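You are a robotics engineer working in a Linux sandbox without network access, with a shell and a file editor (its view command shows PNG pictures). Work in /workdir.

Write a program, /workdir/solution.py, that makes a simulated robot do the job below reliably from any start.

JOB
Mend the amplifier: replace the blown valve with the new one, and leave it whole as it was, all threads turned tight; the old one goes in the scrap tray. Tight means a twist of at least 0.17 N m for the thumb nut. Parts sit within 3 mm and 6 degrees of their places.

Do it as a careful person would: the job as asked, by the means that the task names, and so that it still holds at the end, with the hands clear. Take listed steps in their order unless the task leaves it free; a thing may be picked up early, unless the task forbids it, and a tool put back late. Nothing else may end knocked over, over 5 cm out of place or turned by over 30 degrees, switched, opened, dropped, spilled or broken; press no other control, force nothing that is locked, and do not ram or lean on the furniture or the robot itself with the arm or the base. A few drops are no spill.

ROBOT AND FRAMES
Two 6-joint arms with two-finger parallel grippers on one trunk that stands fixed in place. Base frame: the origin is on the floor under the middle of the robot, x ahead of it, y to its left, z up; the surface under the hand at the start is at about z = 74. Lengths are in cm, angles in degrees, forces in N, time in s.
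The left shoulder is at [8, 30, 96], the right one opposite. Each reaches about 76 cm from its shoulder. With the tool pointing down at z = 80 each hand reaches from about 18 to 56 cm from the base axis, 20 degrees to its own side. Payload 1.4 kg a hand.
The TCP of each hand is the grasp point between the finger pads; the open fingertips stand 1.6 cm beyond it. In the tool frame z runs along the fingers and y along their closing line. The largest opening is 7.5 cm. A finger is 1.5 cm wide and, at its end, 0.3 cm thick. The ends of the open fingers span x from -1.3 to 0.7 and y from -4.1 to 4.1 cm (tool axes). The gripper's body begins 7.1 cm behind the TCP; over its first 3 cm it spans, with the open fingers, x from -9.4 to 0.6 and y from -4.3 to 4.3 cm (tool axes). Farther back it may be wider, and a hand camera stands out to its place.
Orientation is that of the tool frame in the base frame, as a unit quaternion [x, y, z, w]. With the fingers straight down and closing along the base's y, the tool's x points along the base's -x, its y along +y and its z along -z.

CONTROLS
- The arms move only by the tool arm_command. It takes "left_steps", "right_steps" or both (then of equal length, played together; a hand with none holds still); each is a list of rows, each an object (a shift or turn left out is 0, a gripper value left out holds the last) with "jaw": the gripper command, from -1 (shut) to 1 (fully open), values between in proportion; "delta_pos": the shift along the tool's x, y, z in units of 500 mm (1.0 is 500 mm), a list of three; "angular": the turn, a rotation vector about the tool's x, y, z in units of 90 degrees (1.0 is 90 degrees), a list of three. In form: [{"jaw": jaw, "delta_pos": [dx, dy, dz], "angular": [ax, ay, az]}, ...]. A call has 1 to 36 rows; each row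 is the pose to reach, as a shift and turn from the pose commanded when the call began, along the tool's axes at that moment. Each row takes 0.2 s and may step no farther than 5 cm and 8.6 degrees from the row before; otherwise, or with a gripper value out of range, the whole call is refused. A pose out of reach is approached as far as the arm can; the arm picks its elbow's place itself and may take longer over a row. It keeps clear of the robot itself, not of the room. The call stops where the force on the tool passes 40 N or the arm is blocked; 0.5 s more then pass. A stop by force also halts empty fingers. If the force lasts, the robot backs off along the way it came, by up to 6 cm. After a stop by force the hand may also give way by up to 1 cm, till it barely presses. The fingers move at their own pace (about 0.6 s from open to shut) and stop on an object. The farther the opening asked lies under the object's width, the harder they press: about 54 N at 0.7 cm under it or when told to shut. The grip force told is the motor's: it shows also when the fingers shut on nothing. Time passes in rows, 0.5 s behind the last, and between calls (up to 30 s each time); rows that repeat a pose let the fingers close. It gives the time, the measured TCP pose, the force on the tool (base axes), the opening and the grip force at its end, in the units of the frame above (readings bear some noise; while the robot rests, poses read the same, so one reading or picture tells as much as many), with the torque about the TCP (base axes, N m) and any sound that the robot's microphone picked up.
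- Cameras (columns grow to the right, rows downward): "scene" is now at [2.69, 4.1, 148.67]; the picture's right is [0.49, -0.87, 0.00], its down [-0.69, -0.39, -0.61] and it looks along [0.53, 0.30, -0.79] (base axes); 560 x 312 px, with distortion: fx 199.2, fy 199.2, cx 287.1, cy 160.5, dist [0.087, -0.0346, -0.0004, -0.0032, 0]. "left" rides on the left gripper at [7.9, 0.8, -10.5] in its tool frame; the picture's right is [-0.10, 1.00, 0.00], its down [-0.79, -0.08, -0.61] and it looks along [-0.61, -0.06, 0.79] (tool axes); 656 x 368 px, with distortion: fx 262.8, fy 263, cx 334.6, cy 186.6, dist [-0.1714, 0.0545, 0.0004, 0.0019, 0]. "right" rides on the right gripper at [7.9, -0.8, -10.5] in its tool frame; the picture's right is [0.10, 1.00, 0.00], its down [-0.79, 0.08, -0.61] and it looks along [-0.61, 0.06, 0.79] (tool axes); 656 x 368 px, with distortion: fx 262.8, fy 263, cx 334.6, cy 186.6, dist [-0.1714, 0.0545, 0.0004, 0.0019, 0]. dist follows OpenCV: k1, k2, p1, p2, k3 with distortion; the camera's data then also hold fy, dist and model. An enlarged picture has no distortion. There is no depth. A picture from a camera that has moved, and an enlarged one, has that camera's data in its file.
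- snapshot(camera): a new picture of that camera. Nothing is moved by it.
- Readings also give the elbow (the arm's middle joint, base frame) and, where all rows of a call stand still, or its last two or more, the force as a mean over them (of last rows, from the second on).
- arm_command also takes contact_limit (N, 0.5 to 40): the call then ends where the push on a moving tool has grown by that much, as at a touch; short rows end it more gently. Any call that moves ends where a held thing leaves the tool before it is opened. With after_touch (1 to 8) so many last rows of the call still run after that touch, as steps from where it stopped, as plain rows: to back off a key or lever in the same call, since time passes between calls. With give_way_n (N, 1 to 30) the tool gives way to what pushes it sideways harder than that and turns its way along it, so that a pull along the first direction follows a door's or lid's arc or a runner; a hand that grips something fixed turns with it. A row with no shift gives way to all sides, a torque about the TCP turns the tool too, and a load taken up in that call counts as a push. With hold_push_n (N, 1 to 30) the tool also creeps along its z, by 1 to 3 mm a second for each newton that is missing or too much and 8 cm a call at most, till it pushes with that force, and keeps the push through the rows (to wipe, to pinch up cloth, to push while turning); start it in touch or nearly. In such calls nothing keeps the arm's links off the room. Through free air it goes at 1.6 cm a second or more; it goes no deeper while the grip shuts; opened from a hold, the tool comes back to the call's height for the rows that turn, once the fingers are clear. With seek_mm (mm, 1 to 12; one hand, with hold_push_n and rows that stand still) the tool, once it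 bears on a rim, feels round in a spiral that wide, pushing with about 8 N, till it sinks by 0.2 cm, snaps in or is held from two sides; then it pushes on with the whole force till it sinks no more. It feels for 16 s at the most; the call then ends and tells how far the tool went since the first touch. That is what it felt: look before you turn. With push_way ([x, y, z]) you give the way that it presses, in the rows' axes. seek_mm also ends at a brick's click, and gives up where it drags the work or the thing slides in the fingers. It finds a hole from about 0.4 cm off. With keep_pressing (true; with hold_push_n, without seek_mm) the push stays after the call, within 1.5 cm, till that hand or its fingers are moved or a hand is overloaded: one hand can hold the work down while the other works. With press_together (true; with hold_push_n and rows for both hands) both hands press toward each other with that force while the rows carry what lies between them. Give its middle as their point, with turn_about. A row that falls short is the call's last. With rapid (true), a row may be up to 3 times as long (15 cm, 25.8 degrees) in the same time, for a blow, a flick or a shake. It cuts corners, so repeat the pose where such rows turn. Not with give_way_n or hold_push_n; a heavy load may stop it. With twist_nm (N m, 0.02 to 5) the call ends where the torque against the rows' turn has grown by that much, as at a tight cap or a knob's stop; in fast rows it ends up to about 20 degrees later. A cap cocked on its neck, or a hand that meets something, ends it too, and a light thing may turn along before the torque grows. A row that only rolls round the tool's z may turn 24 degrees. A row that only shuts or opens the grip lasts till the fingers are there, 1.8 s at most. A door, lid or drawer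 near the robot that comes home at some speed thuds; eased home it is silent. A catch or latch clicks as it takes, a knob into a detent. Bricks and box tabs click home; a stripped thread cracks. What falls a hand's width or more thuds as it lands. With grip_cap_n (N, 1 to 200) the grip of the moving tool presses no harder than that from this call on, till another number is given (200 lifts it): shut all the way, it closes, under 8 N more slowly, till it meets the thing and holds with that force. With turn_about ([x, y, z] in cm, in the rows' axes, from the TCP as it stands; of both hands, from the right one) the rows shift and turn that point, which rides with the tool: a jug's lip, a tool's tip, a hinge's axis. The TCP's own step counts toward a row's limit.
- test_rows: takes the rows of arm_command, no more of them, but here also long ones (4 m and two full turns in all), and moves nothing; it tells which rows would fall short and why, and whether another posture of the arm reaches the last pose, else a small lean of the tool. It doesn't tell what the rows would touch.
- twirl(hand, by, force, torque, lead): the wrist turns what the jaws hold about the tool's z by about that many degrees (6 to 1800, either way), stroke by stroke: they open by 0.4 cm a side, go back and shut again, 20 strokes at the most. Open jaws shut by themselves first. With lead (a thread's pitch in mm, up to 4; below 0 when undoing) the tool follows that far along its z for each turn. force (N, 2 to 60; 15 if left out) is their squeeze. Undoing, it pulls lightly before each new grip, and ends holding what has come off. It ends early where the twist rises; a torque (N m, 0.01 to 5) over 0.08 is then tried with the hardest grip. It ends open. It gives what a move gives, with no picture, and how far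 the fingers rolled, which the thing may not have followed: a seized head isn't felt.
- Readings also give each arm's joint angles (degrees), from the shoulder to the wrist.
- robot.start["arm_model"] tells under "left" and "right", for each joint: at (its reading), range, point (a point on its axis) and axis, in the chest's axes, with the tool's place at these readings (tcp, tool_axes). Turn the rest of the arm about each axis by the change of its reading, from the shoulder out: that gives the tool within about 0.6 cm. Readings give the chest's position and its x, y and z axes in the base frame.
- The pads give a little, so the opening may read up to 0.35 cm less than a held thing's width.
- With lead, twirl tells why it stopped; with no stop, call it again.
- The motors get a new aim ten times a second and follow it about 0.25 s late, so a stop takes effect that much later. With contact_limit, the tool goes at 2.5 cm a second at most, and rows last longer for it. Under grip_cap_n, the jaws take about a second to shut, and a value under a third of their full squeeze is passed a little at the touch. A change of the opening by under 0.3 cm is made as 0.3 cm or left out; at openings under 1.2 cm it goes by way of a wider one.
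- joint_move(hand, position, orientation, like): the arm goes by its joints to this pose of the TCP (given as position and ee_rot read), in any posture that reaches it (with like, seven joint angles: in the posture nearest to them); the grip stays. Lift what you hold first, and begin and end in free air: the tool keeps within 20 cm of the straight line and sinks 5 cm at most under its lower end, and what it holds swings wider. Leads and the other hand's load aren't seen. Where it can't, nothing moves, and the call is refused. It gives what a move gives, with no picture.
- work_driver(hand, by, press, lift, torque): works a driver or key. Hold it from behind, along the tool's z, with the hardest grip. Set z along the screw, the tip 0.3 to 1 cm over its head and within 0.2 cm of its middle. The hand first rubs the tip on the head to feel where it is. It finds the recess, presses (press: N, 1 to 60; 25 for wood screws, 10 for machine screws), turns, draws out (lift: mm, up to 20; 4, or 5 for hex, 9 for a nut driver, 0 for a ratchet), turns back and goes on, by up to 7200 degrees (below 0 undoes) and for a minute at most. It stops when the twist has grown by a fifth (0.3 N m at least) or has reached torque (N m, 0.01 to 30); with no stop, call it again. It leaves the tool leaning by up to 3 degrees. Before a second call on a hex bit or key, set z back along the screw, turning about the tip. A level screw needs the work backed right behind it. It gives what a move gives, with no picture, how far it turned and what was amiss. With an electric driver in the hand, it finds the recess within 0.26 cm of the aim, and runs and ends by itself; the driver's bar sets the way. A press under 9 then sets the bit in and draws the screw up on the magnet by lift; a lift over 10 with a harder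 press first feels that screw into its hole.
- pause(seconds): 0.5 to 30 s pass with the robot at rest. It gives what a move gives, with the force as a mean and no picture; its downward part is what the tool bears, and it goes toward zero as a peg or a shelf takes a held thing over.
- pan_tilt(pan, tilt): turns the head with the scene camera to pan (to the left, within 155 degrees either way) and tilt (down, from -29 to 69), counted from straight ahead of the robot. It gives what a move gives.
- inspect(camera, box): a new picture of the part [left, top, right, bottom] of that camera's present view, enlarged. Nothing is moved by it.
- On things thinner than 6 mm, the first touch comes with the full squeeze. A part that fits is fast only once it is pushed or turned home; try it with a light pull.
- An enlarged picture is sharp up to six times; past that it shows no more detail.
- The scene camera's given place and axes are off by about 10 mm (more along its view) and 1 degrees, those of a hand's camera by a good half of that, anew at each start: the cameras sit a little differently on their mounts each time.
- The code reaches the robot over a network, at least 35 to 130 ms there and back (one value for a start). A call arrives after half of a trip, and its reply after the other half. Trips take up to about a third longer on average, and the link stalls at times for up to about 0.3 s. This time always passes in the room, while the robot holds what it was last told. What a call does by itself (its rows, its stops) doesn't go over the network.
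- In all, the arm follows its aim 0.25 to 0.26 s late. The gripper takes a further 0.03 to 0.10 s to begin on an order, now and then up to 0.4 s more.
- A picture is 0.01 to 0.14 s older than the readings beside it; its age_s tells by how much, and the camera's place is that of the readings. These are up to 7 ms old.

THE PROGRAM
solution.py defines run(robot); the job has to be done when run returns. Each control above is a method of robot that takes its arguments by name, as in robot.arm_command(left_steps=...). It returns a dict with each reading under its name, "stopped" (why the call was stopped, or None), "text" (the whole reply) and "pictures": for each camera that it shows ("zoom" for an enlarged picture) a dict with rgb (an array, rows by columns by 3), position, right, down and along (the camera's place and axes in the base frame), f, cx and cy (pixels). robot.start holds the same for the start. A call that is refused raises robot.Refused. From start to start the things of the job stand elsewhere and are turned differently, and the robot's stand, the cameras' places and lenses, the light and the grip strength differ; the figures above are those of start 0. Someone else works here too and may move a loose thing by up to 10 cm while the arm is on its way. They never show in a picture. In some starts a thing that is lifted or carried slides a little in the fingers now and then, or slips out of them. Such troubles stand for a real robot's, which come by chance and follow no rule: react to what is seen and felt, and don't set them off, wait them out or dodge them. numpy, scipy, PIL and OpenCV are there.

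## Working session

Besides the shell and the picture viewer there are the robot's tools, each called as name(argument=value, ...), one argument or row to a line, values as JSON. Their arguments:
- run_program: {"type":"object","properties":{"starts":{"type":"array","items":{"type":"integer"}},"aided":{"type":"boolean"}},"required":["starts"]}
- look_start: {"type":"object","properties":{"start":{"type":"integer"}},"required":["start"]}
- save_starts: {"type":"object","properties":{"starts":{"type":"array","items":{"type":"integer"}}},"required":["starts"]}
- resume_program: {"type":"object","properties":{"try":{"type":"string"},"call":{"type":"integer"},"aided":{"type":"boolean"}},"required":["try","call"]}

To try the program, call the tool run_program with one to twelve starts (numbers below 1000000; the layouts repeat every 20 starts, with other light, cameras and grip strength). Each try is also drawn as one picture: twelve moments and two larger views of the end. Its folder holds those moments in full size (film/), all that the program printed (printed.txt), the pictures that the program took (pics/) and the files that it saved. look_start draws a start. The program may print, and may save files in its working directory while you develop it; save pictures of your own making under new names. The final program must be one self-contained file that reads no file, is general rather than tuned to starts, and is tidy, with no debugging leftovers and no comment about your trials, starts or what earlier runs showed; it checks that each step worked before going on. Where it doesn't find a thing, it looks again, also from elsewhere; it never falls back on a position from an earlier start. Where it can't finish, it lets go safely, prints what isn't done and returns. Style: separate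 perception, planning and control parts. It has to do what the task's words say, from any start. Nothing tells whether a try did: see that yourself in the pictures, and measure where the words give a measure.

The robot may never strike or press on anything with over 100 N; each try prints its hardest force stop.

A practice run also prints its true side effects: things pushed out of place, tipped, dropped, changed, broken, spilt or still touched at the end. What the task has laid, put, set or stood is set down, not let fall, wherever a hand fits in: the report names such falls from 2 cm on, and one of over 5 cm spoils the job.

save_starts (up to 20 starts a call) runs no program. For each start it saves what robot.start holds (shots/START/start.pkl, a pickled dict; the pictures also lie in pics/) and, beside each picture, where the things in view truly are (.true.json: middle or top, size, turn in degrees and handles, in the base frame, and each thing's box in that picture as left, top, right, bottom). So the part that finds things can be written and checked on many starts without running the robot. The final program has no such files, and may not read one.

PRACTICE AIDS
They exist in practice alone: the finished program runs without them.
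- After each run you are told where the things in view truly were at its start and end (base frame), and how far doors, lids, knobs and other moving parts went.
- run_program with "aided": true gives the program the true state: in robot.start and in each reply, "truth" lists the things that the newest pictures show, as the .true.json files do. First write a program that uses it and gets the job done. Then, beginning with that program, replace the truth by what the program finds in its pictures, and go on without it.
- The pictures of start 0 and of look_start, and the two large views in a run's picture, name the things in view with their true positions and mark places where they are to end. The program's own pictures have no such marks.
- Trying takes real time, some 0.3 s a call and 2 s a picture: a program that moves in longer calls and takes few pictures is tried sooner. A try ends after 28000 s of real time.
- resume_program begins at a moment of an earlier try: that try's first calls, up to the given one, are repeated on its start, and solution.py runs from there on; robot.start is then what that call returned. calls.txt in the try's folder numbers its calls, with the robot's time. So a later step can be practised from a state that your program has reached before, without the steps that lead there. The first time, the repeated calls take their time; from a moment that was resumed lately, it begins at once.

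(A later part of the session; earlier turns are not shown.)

```bash
cd /workdir/dev && cat p5_control.py hooks.py mk.py tr.sh rp.py lg.py
```

```text
# =============================================================================
# Control: the robot's calls, and moves to true poses
# =============================================================================

class Trouble(Exception):
    """A step did not work."""


class Rig:
    """The robot, its latest readings and its cameras."""

    def __init__(self, robot):
        self.robot, self.readings = robot, dict(robot.start)
        self.lenses, self.sounds = dict(robot.start["pictures"]), ""
        self.calibration = Calibration()
        self.arms = {hand: Arm(self, hand) for hand in HANDS}

    def call(self, name, **arguments):
        before = {hand: arm.joints for hand, arm in self.arms.items()}
        try:
            reply = getattr(self.robot, name)(**arguments)
        except self.robot.Refused as refusal:
            raise Trouble(f"the robot refused {name}: {refusal}") from refusal
        self.readings.update(reply)
        self.sounds += str(reply.get("heard") or "")
        for hand, arm in self.arms.items():
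            if np.abs(arm.joints - before[hand]).max() > 0.15:
                self.calibration.arm_moved(hand, arm.joints - before[hand])
        return reply

    def place_view(self, view):
        view.pose = self.calibration.true_camera(view.camera, view.reported, view.joints)
        return view

    def camera(self, camera):
        if camera == "scene":
            return self.calibration.true_camera(camera, camera_pose(self.lenses[camera]), None)
        return self.arms[camera].pose @ self.calibration.mount[camera]

    def picture(self, camera, points=None, margin=8):
        """A view of the whole field, or enlarged to some base-frame points."""
        lens = self.lenses[camera]
        size = np.array(lens["rgb"].shape[1::-1], float)
        low, high = np.zeros(2), size
        if points is not None:
            local = apply(inverse(self.camera(camera)), points)
            flat = np.clip(local[:, :2] / np.maximum(local[:, 2:], 1), -1.5, 1.5)
            k1, k2 = lens.get("dist", (0, 0))[:2]
            square = (flat ** 2).sum(1, keepdims=True)
            pixels = lens["f"] * flat * (1 + k1 * square + k2 * square ** 2) + [lens["cx"], lens["cy"]]
            low, high = np.clip(pixels.min(0) - margin, 0, size), np.clip(pixels.max(0) + margin, 0, size)
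            half = size * np.clip(((high - low) / size).max(), 1 / 6, 1) / 2
            middle = np.clip((low + high) / 2, half, size - half)
            low, high = middle - half, middle + half
        picture = self.call("inspect", camera=camera, box=[int(v) for v in np.rint(np.r_[low, high])])["pictures"]["zoom"]
        view = View(picture)
        view.camera, view.joints = camera, self.arms[camera].joints if camera in HANDS else None
        return self.place_view(view)

    def overview(self, pan):
        """Turn the head and take a picture of its whole field."""
        self.call("pan_tilt", pan=pan, tilt=57.0)
        self.lenses["scene"] = self.call("snapshot", camera="scene")["pictures"]["scene"]
        return self.picture("scene")


class Arm:
    """One arm. Poses given to it are true ones; `aim` is what its motors were last told."""

    OPEN = 7.5
    STIFFNESS = np.array([80, 80, 80, 10, 10, 10])  # N m per radian

    def __init__(self, rig, hand):
        self.rig, self.hand = rig, hand
        self.aim = self.read
        self.droop = np.zeros(6)

    def reading(self, name):
        return np.array(self.rig.readings[f"{self.hand}_{name}"], float)

    @property
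    def read(self):
        return shift(self.reading("position")) @ turn(Rotation.from_quat(self.reading("ee_rot")).as_rotvec())

    @property
    def joints(self):
        q, side = self.reading("joint angles"), SIDE[self.hand]
        return np.array([-side * q[0], q[1], q[3], q[4], side * (q[5] - 90), -side * q[6]])

    @property
    def true_joints(self):
        return self.joints + self.rig.calibration.joint_errors(self.hand)

    @property
    def pose(self):
        return self.rig.calibration.true_tool(self.hand, self.read, self.joints)

    @property
    def opening(self):
        return float(self.reading("width"))

    def aim_for(self, pose):
        return self.aim_at(self.rig.calibration.joints_for(self.hand, pose) + self.droop)

    def aim_at(self, joints):
        return arm_frames(self.hand, np.clip(joints, JOINT_RANGE[:, 0] + 0.5, JOINT_RANGE[:, 1] - 0.5))[-1]

    def play(self, aims, opening=None, **options):
        """Send motor poses as rows, with one opening or one for each."""
        openings = opening if isinstance(opening, list) else [opening] * len(aims)
        for first in range(0, len(aims), 36):
            rows = []
            for aim, width in zip(aims[first:first + 36], openings[first:]):
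                twist = to_twist(inverse(self.aim) @ aim)
                rows.append({"delta_pos": (twist[:3] / 50).tolist(), "angular": (twist[3:] * 2 / np.pi).tolist()})
                if width is not None:
                    rows[-1]["jaw"] = float(np.clip(2 * width / self.OPEN - 1, -1, 1))
            reply = self.rig.call("arm_command", **{self.hand + "_steps": rows}, **options)
            self.aim = self.read if reply["stopped"] or "out of reach" in reply["text"] else aim
            if reply["stopped"]:
                raise Trouble(f"the {self.hand} arm was stopped ({reply['stopped']})")

    def follow(self, poses, step=3.5, opening=None, rest=0, **options):
        """Go through true poses on straight lines, at most `step` cm a row."""
        aims, last = [], self.aim
        for pose in poses:
            goal = self.aim_for(pose)
            twist = to_twist(inverse(last) @ goal)
            distance, angle = gap(last, goal)
            count = max(1, int(np.ceil(max(distance / step, angle / 8.2))))
            aims += [last @ from_twist(twist * (i + 1) / count) for i in range(count)]
            last = goal
        self.play(aims + aims[-1:] * rest, opening, **options)

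    def move(self, pose, **options):
        self.follow([pose], **options)

    def settle(self, pose, point=(0, 0, 0), distance=0.07, angle=0.5, tries=5):
        """Nudge the joints against their friction till a point of the tool is where `pose` has it."""
        for _ in range(tries):
            now = self.pose
            if np.linalg.norm(apply(now, point) - apply(pose, point)) < distance and gap(now, pose)[1] < angle:
                return
            calibration = self.rig.calibration
            missing = calibration.joints_for(self.hand, pose) - calibration.joints_for(self.hand, now)
            told = solve_arm(self.hand, self.aim)[0] + 0.9 * missing
            self.droop = np.clip(told - calibration.joints_for(self.hand, pose), -1.5, 1.5)
            self.play([self.aim_at(told)])

    def relax(self):
        """Stop pressing on whatever the hand touches."""
        self.droop = np.zeros(6)
        self.move(self.pose, step=0.5)

    def push(self, pose, point, force):
        """Press down with a force at a base-frame point, without letting the tool leave `pose`."""
        joints = self.rig.calibration.joints_for(self.hand, pose)
        torques = joint_twists(self.hand, joints).T @ np.r_[-force * UP, np.cross(point, -force * UP)] / 100
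        told = np.linspace(solve_arm(self.hand, self.aim)[0], joints + np.degrees(torques / self.STIFFNESS), 5)
        self.play([self.aim_at(joints) for joints in told[[1, 2, 3, 4, 4, 4]]])

    def close(self, force):
        self.play([self.aim], 0, grip_cap_n=force)

    def open(self, opening):
        """Open the fingers, and wait till they have let go."""
        for _ in range(3):
            self.play([self.aim], opening)
            if self.opening > opening - 0.45:
                return
        raise Trouble(f"the {self.hand} hand does not open")

    def grips(self, width):
        return abs(self.opening - width) < 0.5 and self.reading("gripper_force") > 4


# ---- development hooks ----
import base64, pickle, sys, time, traceback, zlib
np.set_printoptions(precision=2, suppress=True, linewidth=190)
LOG, VIEWS, DEPTH, JOB = [], [], [0], []
TRACE = []
def note(*a):
    t = JOB[0].rig.readings.get('time_s', 0)
    TRACE.append('%4d %6.1f ' % (len(LOG) + BASE[0], t) + '  ' * DEPTH[0] + ' '.join(map(str, a)))
    with open('trace.txt', 'a') as f: f.write(TRACE[-1] + '\n')
BASE = [0]
_call = Rig.call
def _logged(self, name, **k):
    r = _call(self, name, **k)
    LOG.append((name, k, {a: b for a, b in r.items() if a != 'pictures'}))
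    if r.get('stopped'): note('!! stopped:', r['stopped'])
    if 'out of reach' in r.get('text', ''): note('!! OUT OF REACH', [l for l in r['text'].split('\n') if 'out of reach' in l][0][50:200])
    if r.get('heard'): note('heard', r['heard'])
    return r
Rig.call = _logged
_pic = Rig.picture
def _logpic(self, camera, *a, **k):
    v = _pic(self, camera, *a, **k); v.n = len(LOG) + BASE[0]
    W = JOB[0].world
    VIEWS.append(dict(n=v.n, jpg=cv2.imencode('.png', v.rgb.astype(np.uint8))[1], f=v.f, centre=v.centre, pose=v.pose.copy(), reported=v.reported, camera=camera, joints=v.joints,
        tools={h: a.pose for h, a in self.arms.items()}, openings={h: a.opening for h, a in self.arms.items()}, amp=self.calibration.amplifier, mount=dict(self.calibration.mount),
        truth=LOG[-1][2].get('truth'), state=get_state(JOB[0], False), readings={a: b for a, b in self.readings.items() if a not in ('pictures', 'truth', 'text', 'arm_model')}))
    return v
Rig.picture = _logpic
def tw(T):
    t = to_twist(T); return np.r_[t[:3], np.degrees(t[3:])]
def truth_of(name):
    for _, _, r in LOG[:-3:-1]:
        found = [t for t in r.get('truth') or [] if t['name'] == name and 'centre' in t]
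        if found: return found
    return []
MID = {'thumb nut': 0.65, 'guard cage': 6.3, 'keeper bar': 0.4, 'valve shield': 4.4, 'blown valve': 3.9, 'new valve': 3.9, 'scrap tray': 1.5, 'valve stand': 0.9}
def versus(thing):
    if thing is None or thing.name not in MID or thing.offset is None or (thing.carrier is not None and not JOB[0].world.chassis.known): return ''
    mine = apply(thing.pose, (0, 0, MID[thing.name])); ts = truth_of(thing.name)
    if not ts: return '%s at %s' % (thing.name, mine)
    t = min(ts, key=lambda t: np.linalg.norm(mine - t['centre']))
    return '%s at %s err %s tilt %.1f/%s' % (thing.name, mine, mine - t['centre'], angle_between(thing.pose[:3, 2], UP), t.get('tilt'))
def brief(x):
    if isinstance(x, Thing): return x.name
    if isinstance(x, Arm): return x.hand
    if isinstance(x, Hold): return '%s%d' % (x.hand[0], x.grasp)
    if isinstance(x, Transfer): return '>'.join(map(brief, x.holds)) + ' cost %.1f' % x.cost
    if isinstance(x, Fit): return 'fit %.2f/%.0f' % (x.support, x.amount)
    if isinstance(x, View): return 'view%d' % x.n
    if isinstance(x, np.ndarray) and x.shape == (4, 4): return '@%s' % np.round(x[:3, 3], 1)
    if isinstance(x, (tuple, list)): return '(' + ','.join(map(brief, x[:4])) + ')'
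    if isinstance(x, (float, np.floating)): return '%.2f' % x
    if isinstance(x, (int, str, bool, np.integer, np.bool_, type(None), np.ndarray)): return str(x)
    return '.'
def traced(cls, name, enter=True, check=False):
    if not hasattr(cls, name): return
    f = getattr(cls, name)
    def g(self, *a, **k):
        head = name + '(' + ', '.join(map(brief, a)) + ')'; t0 = time.process_time()
        if enter: note(head)
        DEPTH[0] += 1
        try: r = f(self, *a, **k)
        finally: DEPTH[0] -= 1
        thing = next((x for x in a if isinstance(x, Thing)), None); cpu = time.process_time() - t0
        if not enter or check: note('  ->' if enter else head + ' ->', brief(r) if r is not None or not check else '', versus(thing) if check else '', 'cpu %.1f' % cpu if cpu > 1.5 and not enter else '')
        return r
    setattr(cls, name, g)
for n in 'wake prepare take_off scrap fit_part fit_nut finish recover back_off give_up calibrate survey unscrew bring hand_over press_home check_seated fetch roll_closer shift_valve'.split(): traced(Repair, n)
for n in 'grasp lift set_down mate'.split(): traced(Repair, n, True, True)
for n in 'sight sight_load release find_in'.split(): traced(Repair, n, False, True)
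for n in 'travel'.split(): traced(Repair, n, False)
for n in 'observe_amplifier fit_fingers fit_resting fit_gripped fit_seated tray_is_filled'.split(): traced(World, n, False)
for n in 'transfer strokes pressing allot_spots'.split(): traced(Planner, n, False)
for n in 'twist comes_off'.split(): traced(Wrench, n, False)
traced(HoleSearch, 'missed', False)
_close = Arm.close
def _closed(self, force):
    _close(self, force); note('close', force, 'width %.2f grip %.1f' % (self.opening, self.reading('gripper_force')))
Arm.close = _closed
_push = Arm.push
def _pushed(self, pose, point, force):
    _push(self, pose, point, force); note('push', force, 'moved', tw(inverse(pose) @ self.pose)[3:], self.pose[:3, 3] - pose[:3, 3], 'F', self.reading('contact_force'))
Arm.push = _pushed
_stroke = Wrench.stroke
def _stroked(self, *a, **k):
    e = apply(self.arm.pose, PINCH) - apply(self.tool(), PINCH)
    r = _stroke(self, *a, **k); note('stroke', brief(a), 'off', e, 'w %.2f tz %.2f' % (self.arm.opening, self.arm.reading('torque')[2]), [(t['centre'][2], t['yaw'], t['tilt']) for t in truth_of('thumb nut') if np.linalg.norm(self.nut.middle() - t['centre']) < 3], 'h %.2f' % self.height); return r
Wrench.stroke = _stroked
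_bias = Repair.learn_bias
def _biased(self, arm, part):
    _bias(self, arm, part); note('bias', tw(part.bias), versus(part))
Repair.learn_bias = _biased
_init = Trouble.__init__
def _troubled(self, *a):
    _init(self, *a); note('!! TROUBLE', *a)
Trouble.__init__ = _troubled
def everything(W): return [W.chassis, *W.covers, W.old_valve, W.new_valve, W.tray, W.stand]
def get_state(J, table=True):
    W, g = J.world, J.rig; T = everything(W)
    def who(c): return c.hand if isinstance(c, Arm) else 'chassis' if c is W.chassis else None if c is None else 'cal'
    import copy
    return dict(cal=copy.deepcopy(g.calibration.__dict__), aims={h: (a.aim, a.droop) for h, a in g.arms.items()},
        things=[({k: v for k, v in t.__dict__.items() if k in ('known', 'offset', 'grasp', 'bias')}, who(t.carrier), t in W.things) for t in T],
        spots={T.index(t): p for t, p in J.planner.spots.items()}, holds={T.index(t): (h.hand, int(h.grasp)) for t, h in J.holds.items()},
        table={k: getattr(W.table, k).astype(np.uint8) for k in ('bare', 'tops', 'bound', 'heights') if hasattr(W.table, k)} if table else None,
        lenses={k: {a: (b if a != 'rgb' else b.shape) for a, b in v.items()} for k, v in g.lenses.items()})
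def set_state(J, d):
    W, g = J.world, J.rig; T = everything(W); g.calibration.__dict__.update(d['cal'])
    for h, a in g.arms.items(): a.aim, a.droop = d['aims'][h]
    for t, (v, c, present) in zip(T, d['things']):
        t.__dict__.update(v); t.carrier = {'chassis': W.chassis, 'cal': g.calibration, None: None, **g.arms}[c]
    W.things = [t for t, x in zip(T, d['things']) if x[2]]
    J.planner.spots = {T[i]: p for i, p in d['spots'].items()}; J.holds = {T[i]: Hold(*h) for i, h in d['holds'].items()}
    g.lenses = {k: {a: (b if a != 'rgb' else np.zeros(b, np.uint8)) for a, b in v.items()} for k, v in d['lenses'].items()}
    if d['table']:
        for k, v in d['table'].items(): setattr(W.table, k, v.astype(bool if k == 'bare' else float))
        if 'heights' in d['table']:
            empty = W.table.heights[..., None] <= np.arange(W.table.distances.shape[2])
            if not empty.all(): W.table.distances = ndimage.distance_transform_edt(empty, (0.5, 0.5, 1))
RESUME, LAST, PATIENCE = None, 99, 99
class Enough(Exception): pass
def run(robot):
    if RESUME: robot.start.setdefault('pictures', {})
    J = Repair(Rig(robot)); JOB.append(J); steps = J.steps(); first = 0; STATES = {}
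    if RESUME:
        first, BASE[0], d = pickle.loads(zlib.decompress(base64.b64decode(RESUME))); set_state(J, d); J.wake = lambda *a: None
    def wrapped(i, step):
        def f(thing):
            if i not in STATES: STATES[i] = (i, len(LOG) + BASE[0], get_state(J)); note('== step', i)
            if sum('TROUBLE' in l for l in TRACE) > PATIENCE: raise Enough()
            step(thing)
        return f
    J.steps = lambda: [(l, wrapped(i, s), t) for i, (l, s, t) in enumerate(steps)][first:LAST + 1]
    try:
        undone = J.run(); print('undone:', undone, 'time', LOG[-1][2]['time_s'])
        STATES[LAST + 1] = (LAST + 1, len(LOG) + BASE[0], get_state(J))
    except Enough: print('enough')
    except Exception:
        note(traceback.format_exc()); print(traceback.format_exc()[-200:])
    pickle.dump((LOG, VIEWS, STATES), open('log.pkl', 'wb'))
#!/usr/bin/env python3
"""mk.py final | mk.py dev [last=N] [patience=N] [resume=RUN:STEP] [extra.py]"""
import sys,pickle,zlib,base64,glob,os
os.chdir('/workdir/dev')
MODS='p0_geometry p1_arm p2_fit p3_models p2b_search p4_calib p6_world p7_plan p5_control p8_skills'.split()
def source(): return ''.join(open(m+'.py').read() for m in MODS)
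if __name__=='__main__':
    s=source()
    if sys.argv[1]=='dev':
        s+=open('hooks.py').read()
        for a in sys.argv[2:]:
            if a.endswith('.py'): s+='\n'+open(a).read(); continue
            k,v=a.split('=')
            if k=='resume':
                r,st=v.split(':'); d=glob.glob('/workdir/runs/%s*'%r)[0]; S=pickle.load(open(d+'/log.pkl','rb'))[2][int(st)]
                s+='\nRESUME=%r\n'%base64.b64encode(zlib.compress(pickle.dumps(S))).decode(); print('resume',os.path.basename(d),'call',S[1])
            else: s+='\n%s=%s\n'%(k.upper(),v)
    open('../solution.py','w').write(s); exec(compile(s,'solution.py','exec'),{'__name__':'__main__'}); os.system('date')
#!/bin/bash
# tr.sh run from_step to_step [grep -v pattern]
awk -v a=$2 -v b=$3 '/== step/{s=$NF} s>=a&&s<=b' /workdir/runs/$1*/trace.txt | grep -v "${4:-travel\|observe_amp.*fit 0.[789]}" | sed 's/  */ /g; s/\[ /[/g; s/ \]/]/g; s/thumb nut/nut/g; s/keeper bar/bar/g; s/guard cage/cage/g; s/valve shield/shield/g; s/blown valve/old/g; s/new valve/new/g; s/scrap tray/tray/g' | cut -c1-${W:-150}
"""replay helper: J=at(run,n) -> Repair object in the state of picture n (table from step states); view(n)"""
import sys,pickle,glob,os,time
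sys.path.insert(0,'/workdir/dev'); import mk
exec(mk.source()); exec(open('/workdir/dev/dbg.py').read())
_h=open('/workdir/dev/hooks.py').read(); exec('def everything'+_h.split('def everything')[1].split('RESUME, LAST')[0])
class Fake:
    class Refused(Exception): pass
    def __init__(s,r): s.start=dict(r,pictures={})
_cache={}
def log(run):
    if run not in _cache: _cache[run]=pickle.load(open(sorted(glob.glob('/workdir/runs/%s*/log.pkl'%run))[-1],'rb'))
    return _cache[run]
def at(run,n):
    L,V,S=log(run); v=[x for x in V if x['n']<=n][-1]; J=Repair(Rig(Fake(v['readings'])))
    st=[s for s in S.values() if s[1]<=n and 'heights' in s[2]['table']]; d=dict(v['state']); d['table']=max(st,key=lambda s:s[1])[2]['table'] if st else None
    set_state(J,d)
    w=View(dict(rgb=cv2.imdecode(v['jpg'],1),f=v['f'],cx=v['centre'][0]+.5,cy=v['centre'][1]+.5,position=[0,0,0],along=[0,0,1],right=[1,0,0]),v['pose']); w.reported=v['reported']; w.camera=v['camera']; w.joints=v['joints']; w.n=v['n']; w.truth=v['truth']
    return J,w
def shown(J,w,things=None,**k):
    W=J.world; things=W.present() if things is None else things
    return overlay(w,[(t.pose,t.solids) for t in things],W.own_bodies(w)+[(t.pose,t.solids) for t in W.present() if t not in things],text=str(w.n),**k)
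import pickle,glob,sys,numpy as np
np.set_printoptions(precision=2,suppress=True,linewidth=200)
run,a,b,h=sys.argv[1],int(sys.argv[2]),int(sys.argv[3]),sys.argv[4]; name=sys.argv[5] if len(sys.argv)>5 else None
L=pickle.load(open(glob.glob('/workdir/runs/%s*/log.pkl'%run)[0],'rb')); base=min(s[1] for s in L[2].values()) if 0 not in L[2] else 0; L=L[0]
for i in range(a,b+1):
    n,k,r=L[i-1-base]
    if n!='arm_command': print(i,n); continue
    rows=k.get(h+'_steps') or []
    p=np.array(r[h+'_position'])
    t=[x for x in r.get('truth') or [] if x['name']==name and 'centre' in x]; t=min(t,key=lambda x:np.linalg.norm(p-x['centre'])) if t else None
    print(i,len(rows),'%.1f'%r['time_s'],np.array(rows[-1]['delta_pos'])*50 if rows else '',p,'F',np.array(r[h+'_contact_force']),'T',np.array(r[h+'_torque']),'w',r[h+'_width'],r[h+'_gripper_force'],t and (t['centre'],t['yaw'],t.get('tilt')),r['stopped'] or '',r.get('heard') or '')
```

```bash
cd /workdir/dev && cat p8_skills.py
```

```text
# =============================================================================
# Control: moving about and looking
# =============================================================================

def required(plan, purpose):
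    if plan is None:
        raise Trouble(f"found no way to {purpose}")
    return plan


class Lookout:
    """Moves the arms through free air and keeps the world up to date from pictures."""

    def __init__(self, rig):
        self.rig, self.arms, self.calibration = rig, rig.arms, rig.calibration
        self.world = World(rig.calibration, rig.arms)
        self.planner = Planner(self.world)

    def travel(self, arm, goal, opening=None, room=2.4):
        path = self.planner.route(arm, goal, max(arm.opening, opening or 0), room)
        arm.droop = np.zeros(6)
        arm.follow(required(path, f"move the {arm.hand} hand there"), step=4.8, opening=opening)

    def rest(self, arm, room=3.5):
        if gap(arm.pose, self.planner.rest_pose(arm.hand))[0] > 4:
            self.travel(arm, self.planner.rest_pose(arm.hand), room=room)

    def engage(self, hand):
        """A hand's arm, with the other arm out of its way."""
        self.rest(self.arms[other_hand(hand)])
        return self.arms[hand]

    def picture_of(self, camera, thing, pose=None, margin=8):
        corners = corners_of(self.world.shape(thing))
        return self.rig.picture(camera, apply(thing.pose if pose is None else pose, corners), margin)

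    def measure_mount(self, arm):
        """Find where a hand's camera sits from how it sees the fingers at different openings."""
        fit, good = None, 0
        for opening in (7.5, 3.0, 5.0, 4.0):
            if abs(arm.opening - opening) > 0.3:
                arm.play([arm.aim] * 2, opening)
            view = self.rig.picture(arm.hand, apply(arm.pose, [(1, -6, -4), (1, 6, -4), (0, 0, 3)]))
            latest = self.world.fit_fingers(view, fit)
            if latest.support > 0.6:
                fit, good = latest, good + 1
            if good == 2:
                break
        if fit:
            self.calibration.mount[arm.hand] = inverse(fit.pose) @ CAMERA_MOUNT[arm.hand]

    def calibrate(self, arm):
        """Learn an arm's errors by looking at the amplifier from several sides."""
        target, good = apply(self.world.chassis.pose, (0, 2, 11)), 0
        for tool in self.planner.viewpoints(arm.hand, target, (24, 30, 37, 45), 6, 6):
            self.travel(arm, tool, Arm.OPEN, room=5.5)
            good += self.sight_amplifier(arm.hand)
            if good == 3:
                return
        if not good:
            raise Trouble(f"the {arm.hand} hand's camera does not find the amplifier")

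    def sight_amplifier(self, camera):
        return self.world.observe_amplifier(self.picture_of(camera, self.world.chassis)) is not None

    def need_amplifier(self, arm):
        if not self.sight_amplifier(arm.hand):
            raise Trouble("the amplifier is not where it was")

    def sight(self, camera, thing):
        """Correct the place of a thing on the table."""
        view = self.picture_of(camera, thing, margin=25)
        fit = self.world.fit_resting(view, thing, thing.pose, 0.6, 4)
        if fit.support < 0.8:
            near = self.world.recognise(view, thing, thing.middle(), 4)
            fit = max(fit, near or fit, key=lambda one: one.support)
        if fit.support < 0.55:
            thing.lose()
            raise Trouble(f"the {thing.name} is not where it was")
        thing.put(fit.pose)

    def sight_load(self, arm, thing):
        """Correct where a thing sits in the hand."""
        view = self.picture_of(arm.hand, thing, margin=25)
        fit = self.world.fit_gripped(view, thing, 0.25, 2.5)
        if fit.support < 0.75:
            wide = self.world.fit_gripped(view, thing, 0.8, 12)
            fit = wide if wide.support > fit.support + 0.1 else fit
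        if fit.support > 0.5:
            thing.put(fit.pose, arm)

    def outlooks(self, thorough):
        """Views of the table: from the head, then from the hands."""
        for pan in (0.0, 30.0, -30.0) if thorough else (0.0,):
            yield self.rig.overview(pan)
        for y, x in zip(*combinations((0, 25, -25), (40, 65))) if thorough and self.world.chassis.known else ():
            arm = self.arms["left" if y > 0 else "right"]
            if self.world.load(arm) is None:
                for tool in self.planner.viewpoints(arm.hand, np.array([x, y, TABLE]), (38, 45), 5, 1):
                    self.travel(self.engage(arm.hand), tool, Arm.OPEN, room=4)
                    yield self.rig.picture(arm.hand)

    def find_in(self, view, thing):
        """Look closely at the likeliest places in a view for a lost thing."""
        for guess in self.world.guesses(view, thing):
            close = self.picture_of(view.camera, thing, guess, margin=14)
            fit = self.world.recognise(close, thing, thing.middle(guess) if thing is not self.world.chassis
                                       else guess[:3, 3], 2.5)
            if fit and thing is self.world.chassis:
                self.calibration.place_amplifier(fit.pose)
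                thing.known = self.world.observe_amplifier(close) is not None
            elif fit:
                thing.put(fit.pose)
            if thing.known:
                return

    def survey(self, needed, optional=()):
        """Find the things that are lost, and map the table."""
        for number, view in enumerate(self.outlooks(thorough=bool(needed))):
            if number == 0 and self.world.chassis.known:
                self.world.chassis.known = self.sight_amplifier("scene")
            for thing in [*needed, *optional] if number == 0 else needed:
                if not thing.known:
                    self.find_in(self.rig.place_view(view), thing)
            if number == 0:
                self.world.map_table(self.rig.place_view(view))
            if all(thing.known for thing in needed):
                return
        raise Trouble("cannot find the " + " and the ".join(thing.name for thing in needed if not thing.known))


# =============================================================================
# Control: handling the parts
# =============================================================================

class Hands(Lookout):
    """Grasps, carries, sets down and mates parts."""

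    def grasp(self, thing, hold, pose):
        """Close a hand on a thing. Returns False if it has to be planned anew."""
        handling, arm, fitted = HANDLING[thing.name], self.engage(hold.hand), self.world.fitted(thing)
        grasp = handling.grasps[hold.grasp]
        thing.put(pose, thing.carrier)
        self.travel(arm, raised(pose @ grasp, HOVER), handling.opening)
        for _ in range(2):
            before = thing.pose
            if fitted:
                self.need_amplifier(arm)
            else:
                self.sight(arm.hand, thing)
            if (np.array(gap(pose @ grasp, thing.pose @ grasp)) > (1.6, 7)).any():
                return False
            if gap(before @ grasp, thing.pose @ grasp)[0] < 0.5:
                break
            arm.move(raised(thing.pose @ grasp, HOVER - 1), step=1)
        tool = thing.pose @ grasp
        arm.move(raised(tool, 2.2), step=1.2)
        arm.settle(raised(tool, 2.2), PINCH, 0.2, 1.5, tries=2)
        arm.move(tool, step=0.8)
        if gap(arm.pose, tool)[0] > 0.9:
            raise Trouble(f"something keeps the fingers from the {thing.name}")
        arm.settle(tool, PINCH, 0.1, 1.0, tries=3)
        arm.close(handling.force)
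        if not arm.grips(handling.width):
            raise Trouble(f"the fingers missed the {thing.name}")
        thing.grasp = hold.grasp
        return True

    def learn_bias(self, arm, part):
        """A gripped part on its seat is at a known place, which shows how its fit errs."""
        part.bias = np.eye(4)
        if self.sight_amplifier(arm.hand):
            fit = self.world.fit_gripped(self.picture_of(arm.hand, part, margin=25), part, 0.25, 2.5)
            if fit.support > 0.6 and np.linalg.norm(part.middle(fit.pose) - part.middle()) < 0.6:
                part.bias = inverse(arm.pose) @ fit.pose @ inverse(part.pose) @ arm.pose

    def take_over(self, arm, thing, pose=None):
        """Note that a thing now rides with a hand, whose pads have centred and squared it."""
        grasp = shift(-PINCH) @ inverse(HANDLING[thing.name].grasps[thing.grasp])
        slip = shift(-PINCH) @ inverse(arm.pose) @ (thing.pose if pose is None else pose) @ inverse(grasp)
        x, _, z, _, swing, _ = to_twist(slip)
        thing.put(arm.pose @ shift(PINCH) @ from_twist([x, 0, z, 0, swing, 0]) @ grasp, arm)

    def lift(self, arm, thing):
        """Take a gripped thing straight up off the table or the amplifier."""
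        handling, tool = HANDLING[thing.name], arm.pose
        height = handling.lift if self.world.fitted(thing) else HOVER
        if self.world.fitted(thing) and handling.snaps:
            for force in (8, 13, 18, 24, 30):
                arm.push(tool, thing.pose[:3, 3], -force)
                if arm.pose[2, 3] > tool[2, 3] + 0.9:
                    break
            else:
                arm.relax()
                raise Trouble(f"the {thing.name} does not come out")
        self.take_over(arm, thing, arm.pose @ inverse(tool) @ thing.pose)
        arm.move(raised(tool, max(2.0, arm.pose[2, 3] - tool[2, 3])), step=0.6)
        arm.move(raised(tool, height), step=1.2)
        if not arm.grips(handling.width) or arm.pose[2, 3] < tool[2, 3] + height - 1.2:
            raise Trouble(f"the {thing.name} did not come along")

    def hand_over(self, valve, giving, taking):
        giver, taker = self.arms[giving.hand], self.arms[taking.hand]
        grasp, back = VALVE_HANDLING.grasps[taking.grasp], shift(0, 0, -HandOvers.BACK)
        self.sight_load(giver, valve)
        pose, spin = required(self.planner.hand_over(valve, giving, taking), f"pass the {valve.name} across")
        self.travel(giver, pose @ inverse(valve.offset))
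        self.travel(taker, valve.pose @ spin @ grasp @ back, VALVE_HANDLING.opening + 0.4)
        view = self.picture_of(taker.hand, valve, margin=30)
        doubt = self.calibration.camera_doubt(view) + spread(shift(valve.middle()), 0.35, 2)
        fit = fit_body([view], valve.pose, valve.solids, doubt, self.world.surroundings(view, valve), spacing=5)
        pose = (fit.pose if fit.support > 0.6 else valve.pose) @ spin
        taker.move(pose @ grasp @ shift(0, 0, -3), step=1.2)
        taker.settle(pose @ grasp @ shift(0, 0, -3), PINCH, 0.15, 1.5, tries=2)
        taker.move(pose @ grasp, step=0.8)
        taker.settle(pose @ grasp, PINCH, 0.12, 1.5, tries=2)
        taker.close(VALVE_HANDLING.force)
        if not taker.grips(VALVE_HANDLING.width):
            raise Trouble(f"the {taker.hand} hand missed the {valve.name}")
        valve.grasp, valve.bias = taking.grasp, np.eye(4)
        self.take_over(taker, valve, pose)
        giver.open(VALVE_HANDLING.opening)
        giver.move(giver.pose @ back, step=1.2)
        if not taker.grips(VALVE_HANDLING.width):
            raise Trouble(f"the {valve.name} slipped")

    def bring(self, thing, place, liked=None):
        """Get a thing into a hand that can put it at a place. Returns that arm and the pose."""
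        for _ in range(8):
            plan = required(self.planner.transfer(thing, place(), liked=liked), f"move the {thing.name}")
            arm = self.arms[plan.holds[0].hand]
            if thing.carrier is arm and len(plan.holds) == 1:
                return self.engage(arm.hand), plan.end
            if thing.carrier is arm:
                self.hand_over(thing, *plan.holds[:2])
            elif self.grasp(thing, plan.holds[0], plan.start):
                if self.world.fitted(thing):
                    self.learn_bias(arm, thing)
                self.lift(arm, thing)
        raise Trouble(f"cannot get the {thing.name} in hand")

    def release(self, arm, thing, carrier=None):
        """Let go of a thing where it stands and raise the hand clear of it."""
        arm.relax()
        thing.put(thing.pose, carrier)
        arm.open(HANDLING[thing.name].opening)
        arm.move(raised(arm.pose, HOVER), step=1.2)

    def set_down(self, arm, thing, pose):
        """Lower a thing from just above its place till it is borne, and let go."""
        tool = pose @ inverse(thing.offset)
        arm.move(raised(tool, 1.2), step=1.2)
        lag = arm.pose[2, 3] - tool[2, 3] - 1.2
        if lag > 0.9:
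            raise Trouble(f"something lies where the {thing.name} was to go")
        for depth in (0.55, 1.1, 1.7, 2.3):
            arm.move(raised(tool, -depth - lag), step=0.4, rest=1)
            if arm.pose[2, 3] - tool[2, 3] + depth > 0.35:
                self.release(arm, thing)
                return
        raise Trouble(f"nothing bears the {thing.name}")

    def mate(self, arm, part, pose, bottom=0.0):
        """Feel a part down onto its seat, or to `bottom` above it. The hand keeps its grip."""
        handling, chassis = HANDLING[part.name], self.world.chassis
        seat = inverse(chassis.pose) @ pose

        def tool(aside, height):
            return chassis.pose @ shift(*aside, height) @ seat @ inverse(part.offset)

        def place():
            x, y, z = (inverse(chassis.pose) @ part.pose)[:3, 3] - seat[:3, 3]
            return np.array([x, y]), z

        def line_up(aside, height):
            arm.move(tool(aside, height), step=0.6)
            arm.settle(tool(aside, height), part.offset[:3, 3], 0.4 * handling.capture, 0.6, tries=4)

        self.travel(arm, tool((0, 0), handling.lift))
        self.need_amplifier(arm)
        self.sight_load(arm, part)
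        aside, height, misses = np.zeros(2), handling.lift, 0
        stops, search = [catch + 0.4 for catch in handling.catches], HoleSearch(aside, handling.capture)
        arm.move(tool(aside, height), step=1)
        while True:
            aim = max(height - 1.4, stops[0] if stops else bottom - 0.6)
            arm.move(tool(aside, aim), step=0.7 if stops and not misses else 0.35, rest=1)
            at, reached = place()
            if not stops and reached < (bottom + handling.catches[-1]) / 2 and aim < bottom:
                break
            if reached > aim + 0.6:
                misses += 1
                if misses > 14:
                    raise Trouble(f"the {part.name} does not go on")
                search.missed(at)
                aside, height = search.best(), reached + 0.4
                line_up(aside, height)
                continue
            height = aim
            if stops and aim == stops[0]:
                stops.pop(0)
                if misses:
                    aside, misses = at, 0
                elif len(stops) == len(handling.catches) - 1 or handling.lift - aim > 8:
                    self.sight_amplifier(arm.hand)
                search = HoleSearch(aside, handling.capture)
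                line_up(aside, height)
        arm.relax()
        part.put(chassis.pose @ shift(0, 0, bottom) @ seat, chassis)

    def press_home(self, arm, part):
        """Push a gripped part down till it snaps in, or at least withstands a light pull."""
        tool, foot, self.rig.sounds = arm.pose, part.pose[:3, 3], ""
        arm.close(40)
        for force in (12, 21, 27, 32, 36):
            arm.push(tool, foot, force)
            if "snap" in self.rig.sounds:
                break
        arm.push(tool, foot, 0)
        if "snap" not in self.rig.sounds:
            tool = arm.pose
            arm.push(tool, foot, -5)
            risen = arm.pose[2, 3] - tool[2, 3]
            arm.push(tool, foot, 3)
            if risen > 0.3:
                raise Trouble(f"the {part.name} did not snap in")

    def check_seated(self, arm, part):
        """See that a part sits on its seat."""
        self.need_amplifier(arm)
        fit = self.world.fit_seated(self.picture_of(arm.hand, part, margin=20), part)
        off = np.linalg.norm(part.middle(fit.pose) - part.middle(self.world.chassis.pose @ part.seat))
        if fit.support < 0.5 or off > 0.6:
            part.lose()
            raise Trouble(f"the {part.name} does not sit right")


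# =============================================================================
# Control: turning a thumb nut
# =============================================================================

class Wrench:
    """A hand at a thumb nut. Spins count counter-clockwise, in the nut's seat frame."""

    PITCH, FREE = 0.1, 0.6
    GENTLE, FIRM, TIGHT = 15, 200, 0.28

    def __init__(self, arm, chassis, nut, grasp, low, high):
        self.arm, self.chassis, self.nut = arm, chassis, nut
        self.handling = HANDLING[nut.name]
        self.grasp, self.low, self.high = self.handling.grasps[grasp], low, high
        self.middle = self.spin = (low + high) / 2
        self.height = 0.0

    def nut_pose(self, spin=None):
        return self.chassis.pose @ self.nut.seat @ shift(0, 0, self.height) @ turn_z(self.spin if spin is None else spin)

    def tool(self):
        return self.nut_pose() @ self.grasp

    def sweep(self, end, threaded, pull=0.0):
        """Motor poses for a turn to a spin, following the thread or not."""
        aims, count = [], max(1, int(np.ceil(abs(end - self.spin) / 24)))
        for spin in np.linspace(self.spin, end, count + 1)[1:]:
            self.height = np.clip(self.height + threaded * self.PITCH * (spin - self.spin) / 360, 0, self.FREE)
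            self.spin = spin
            aims.append(self.arm.aim_for(raised(self.tool(), pull)))
        return aims

    def wind_back(self, spin):
        """Open the fingers and turn them to a spin."""
        self.arm.open(self.handling.opening - 0.1)
        self.arm.play(self.sweep(spin, False), rapid=True)
        self.arm.settle(self.tool(), PINCH, 0.15, 3.0, tries=1)

    def stroke(self, end, force, pull=0.0):
        """Grip the nut and turn it to a spin. Returns the number of turns."""
        turns = abs(end - self.spin) / 360
        self.arm.play([self.arm.aim] * 2 + self.sweep(end, True, pull), 0, rapid=True, grip_cap_n=force)
        self.nut.put(self.nut_pose(), self.chassis)
        if not self.arm.grips(self.handling.width):
            raise Trouble("the fingers lost the thumb nut")
        return turns

    def comes_off(self):
        """Pull lightly, and take the nut away if it follows."""
        self.arm.move(raised(self.tool(), 2.0), step=0.5, rest=1)
        if self.arm.pose[2, 3] < self.tool()[2, 3] + 0.9:
            self.arm.move(raised(self.tool(), 0.2), step=0.5)
            return False
        self.arm.play(self.sweep(self.middle, False, pull=2.2), rapid=True)
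        self.arm.move(raised(self.tool(), HOVER), step=1.2)
        self.nut.put(self.arm.pose @ inverse(self.grasp), self.arm)
        return True

    def twist(self, force):
        """The torque that a short clockwise turn from a fresh grip meets, beyond the joints' friction."""
        self.arm.open(self.handling.opening - 0.1)
        self.arm.play(self.sweep(self.middle + 22, False) + self.sweep(self.middle + 12, False), rapid=True)
        friction = self.arm.reading("torque")[2]
        self.arm.close(force)
        self.arm.play(self.sweep(self.middle, True) + 2 * self.sweep(self.middle - 12, True), rapid=True)
        return self.arm.reading("torque")[2] - friction


# =============================================================================
# The job
# =============================================================================

class Repair(Hands):
    """The steps of the job. Each goes on from whatever state its thing is in."""

    ATTEMPTS = 5

    def __init__(self, rig):
        super().__init__(rig)
        self.holds = {}

    def steps(self):
        world = self.world
        steps = [("finding the parts", self.prepare, None)]
        steps += [(f"taking off the {part.name}", self.take_off, part) for part in world.covers]
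        steps += [("scrapping the blown valve", self.scrap, world.old_valve)]
        steps += [(f"fitting the {part.name}", self.fit_part, part) for part in (world.new_valve, *world.covers[:1:-1])]
        steps += [("tightening a thumb nut", self.fit_nut, nut) for nut in world.nuts[::-1]]
        return steps + [("checking the amplifier", self.finish, None)]

    def wake(self):
        """Raise the hands from wherever they start, and move them out of the head's view."""
        for arm in self.arms.values():
            rises = np.arange(0, 12.1, 2)
            arm.move(raised(arm.pose, rises[self.calibration.margin(arm.hand, raised(arm.pose, rises)) > 0].max(initial=0)))
            self.measure_mount(arm)
            self.rest(arm)

    def prepare(self, _):
        world = self.world
        self.survey([world.chassis])
        for arm in self.arms.values():
            self.calibrate(self.engage(arm.hand))
        for arm in self.arms.values():
            self.rest(arm)
        self.survey([world.chassis, world.tray, world.new_valve], [world.stand])
        self.planner.allot_spots()

    def wrench_for(self, nut, hold=None):
        hold, low, high = required(self.planner.strokes(nut, hold), "turn the thumb nut")
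        wrench = Wrench(self.arms[hold.hand], self.world.chassis, nut, hold.grasp, low, high)
        if self.world.fitted(nut):
            wrench.height = nut.offset[2, 3] - nut.seat[2, 3]
            if not any(self.grasp(nut, hold, wrench.nut_pose()) for _ in range(2)):
                raise Trouble("the amplifier has moved")
        return wrench

    def unscrew(self, nut):
        wrench = self.wrench_for(nut)
        arm, turns = wrench.arm, wrench.height / wrench.PITCH
        if turns == 0:
            self.learn_bias(arm, nut)
        for count in itertools.count():
            if count:
                wrench.wind_back(wrench.low)
            if count % 5 == 1:
                self.sight_amplifier(arm.hand)
            last = turns + (wrench.high - wrench.spin) / 360 > 5.7
            turns += wrench.stroke(wrench.high, wrench.FIRM if count < 2 else 30, pull=0.7 * last)
            if last and wrench.comes_off():
                return
            if turns > 12:
                raise Trouble("the thumb nut does not come off")

    def take_off(self, part):
        if part.carrier is None:
            return
        if part in self.world.nuts and self.world.fitted(part):
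            self.unscrew(part)
        if part not in self.planner.spots or self.planner.transfer(part, self.planner.spot(part)) is None:
            self.planner.allot_spots()
        arm, pose = self.bring(part, lambda: required(self.planner.spot(part), f"put the {part.name} aside"))
        self.holds[part] = Hold(arm.hand, part.grasp)
        self.travel(arm, raised(pose @ inverse(part.offset), HOVER))
        self.sight_load(arm, part)
        self.set_down(arm, part, pose)
        part.put(level(part.pose))
        self.sight(arm.hand, part)

    def scrap(self, valve):
        tray = self.world.tray
        for _ in range(3):
            arm, pose = self.bring(valve, self.planner.in_tray)
            in_tray, before = inverse(tray.pose) @ pose, tray.pose
            self.travel(arm, raised(pose @ inverse(valve.offset), HOVER))
            self.sight("scene", tray)
            if gap(before, tray.pose)[0] < 1.2:
                break
        self.sight_load(arm, valve)
        self.set_down(arm, valve, tray.pose @ in_tray)
        self.rest(arm)
        if not self.world.tray_is_filled(self.picture_of("scene", tray)):
            valve.lose()
            raise Trouble("the blown valve is not in the tray")
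        self.world.things.remove(valve)

    def fit_part(self, part):
        handling, arm = HANDLING[part.name], None
        if not self.world.fitted(part):
            place = self.planner.socket if part is self.world.new_valve else lambda: self.planner.seat(part)
            arm, pose = self.bring(part, place, self.holds.get(part))
            self.mate(arm, part, pose)
            if handling.snaps and angle_between(arm.pose[:3, 2], -UP) > 33:
                self.release(arm, part, self.world.chassis)
                arm = None
        if handling.snaps:
            while arm is None:
                hold, pose = required(self.planner.pressing(part), f"press the {part.name} home")
                arm = self.arms[hold.hand] if self.grasp(part, hold, pose) else None
            self.press_home(arm, part)
        if arm:
            self.release(arm, part, self.world.chassis)
            self.check_seated(arm, part)

    def fit_nut(self, nut):
        if self.world.fitted(nut):
            wrench = self.wrench_for(nut)
        else:
            arm, _ = self.bring(nut, lambda: self.planner.seat(nut), self.holds.get(nut))
            wrench = self.wrench_for(nut, Hold(arm.hand, nut.grasp))
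            self.mate(arm, nut, wrench.nut_pose(), wrench.FREE)
            wrench.height = wrench.FREE
        arm, needed = wrench.arm, wrench.height / wrench.PITCH + 0.3
        turns = 0.0
        for count in itertools.count():
            if count:
                wrench.wind_back(wrench.high)
            if count % 5 == 1:
                self.sight_amplifier(arm.hand)
            turns += wrench.stroke(wrench.low, wrench.GENTLE)
            if turns > needed and all(wrench.twist(force) > least for force, least in ((35, 0.13), (54, 0.2), (54, 0.2))):
                break
            if turns > 13:
                raise Trouble("the thumb nut does not get tight")
        self.release(arm, nut, self.world.chassis)
        nut.offset = nut.seat

    def finish(self, _):
        for arm in self.arms.values():
            self.rest(arm)
        self.rig.overview(0.0)
        if not self.sight_amplifier("scene"):
            raise Trouble("the amplifier does not look as it did")

    def back_off(self):
        """Note what has slipped, open the hands that carry nothing, and get them into free air."""
        for arm in self.arms.values():
            thing = self.world.load(arm)
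            if thing and not arm.grips(HANDLING[thing.name].width):
                thing.lose()
            if self.world.load(arm) is None and arm.reading("gripper_force") > 4:
                arm.relax()
                arm.open(min(Arm.OPEN, max(arm.opening + 1.3, 3.5)))
        for arm in sorted(self.arms.values(), key=lambda one: self.world.load(one) is not None):
            arm.move(self.planner.way_out(arm), step=1.0)
            if self.world.load(arm) is None:
                self.rest(arm)

    def recover(self, thing):
        """After a trouble, look at everything afresh."""
        self.back_off()
        world = self.world
        if thing and not thing.known and thing.seat is not None and world.chassis.known:
            self.rig.overview(0.0)
            seat = world.chassis.pose @ thing.seat
            if np.linalg.norm((thing.pose - seat)[:2, 3]) < 2:
                if world.fit_seated(self.picture_of("scene", thing, seat), thing).support > 0.7:
                    thing.put(seat, world.chassis)
        lost = [one for one in world.things if not one.known and one.carrier is None and one is not world.stand]
        self.survey([world.chassis, *lost])

    def give_up(self):
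        """Put down what is in the hands, if there is a way, and move them clear."""
        for action in (self.back_off, self.put_down, self.back_off):
            try:
                action()
            except Trouble as trouble:
                print(f"While letting go: {trouble}.")

    def put_down(self):
        for arm in self.arms.values():
            thing = self.world.load(arm)
            if thing in self.world.covers:
                self.take_off(thing)
            elif thing:
                self.scrap(thing)

    def run(self):
        """Returns the steps that are not done."""
        steps = self.steps()
        self.wake()
        for number, (label, step, thing) in enumerate(steps):
            for attempt in range(self.ATTEMPTS):
                try:
                    if attempt:
                        self.recover(thing)
                    step(thing)
                    break
                except Trouble as trouble:
                    print(f"While {label}: {trouble}.")
            else:
                self.give_up()
                return [label for label, _, _ in steps[number:]]
        return []


def run(robot):
    undone = Repair(Rig(robot)).run()
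    print("Not done: " + "; ".join(undone) + "." if undone else "The amplifier is mended.")
```

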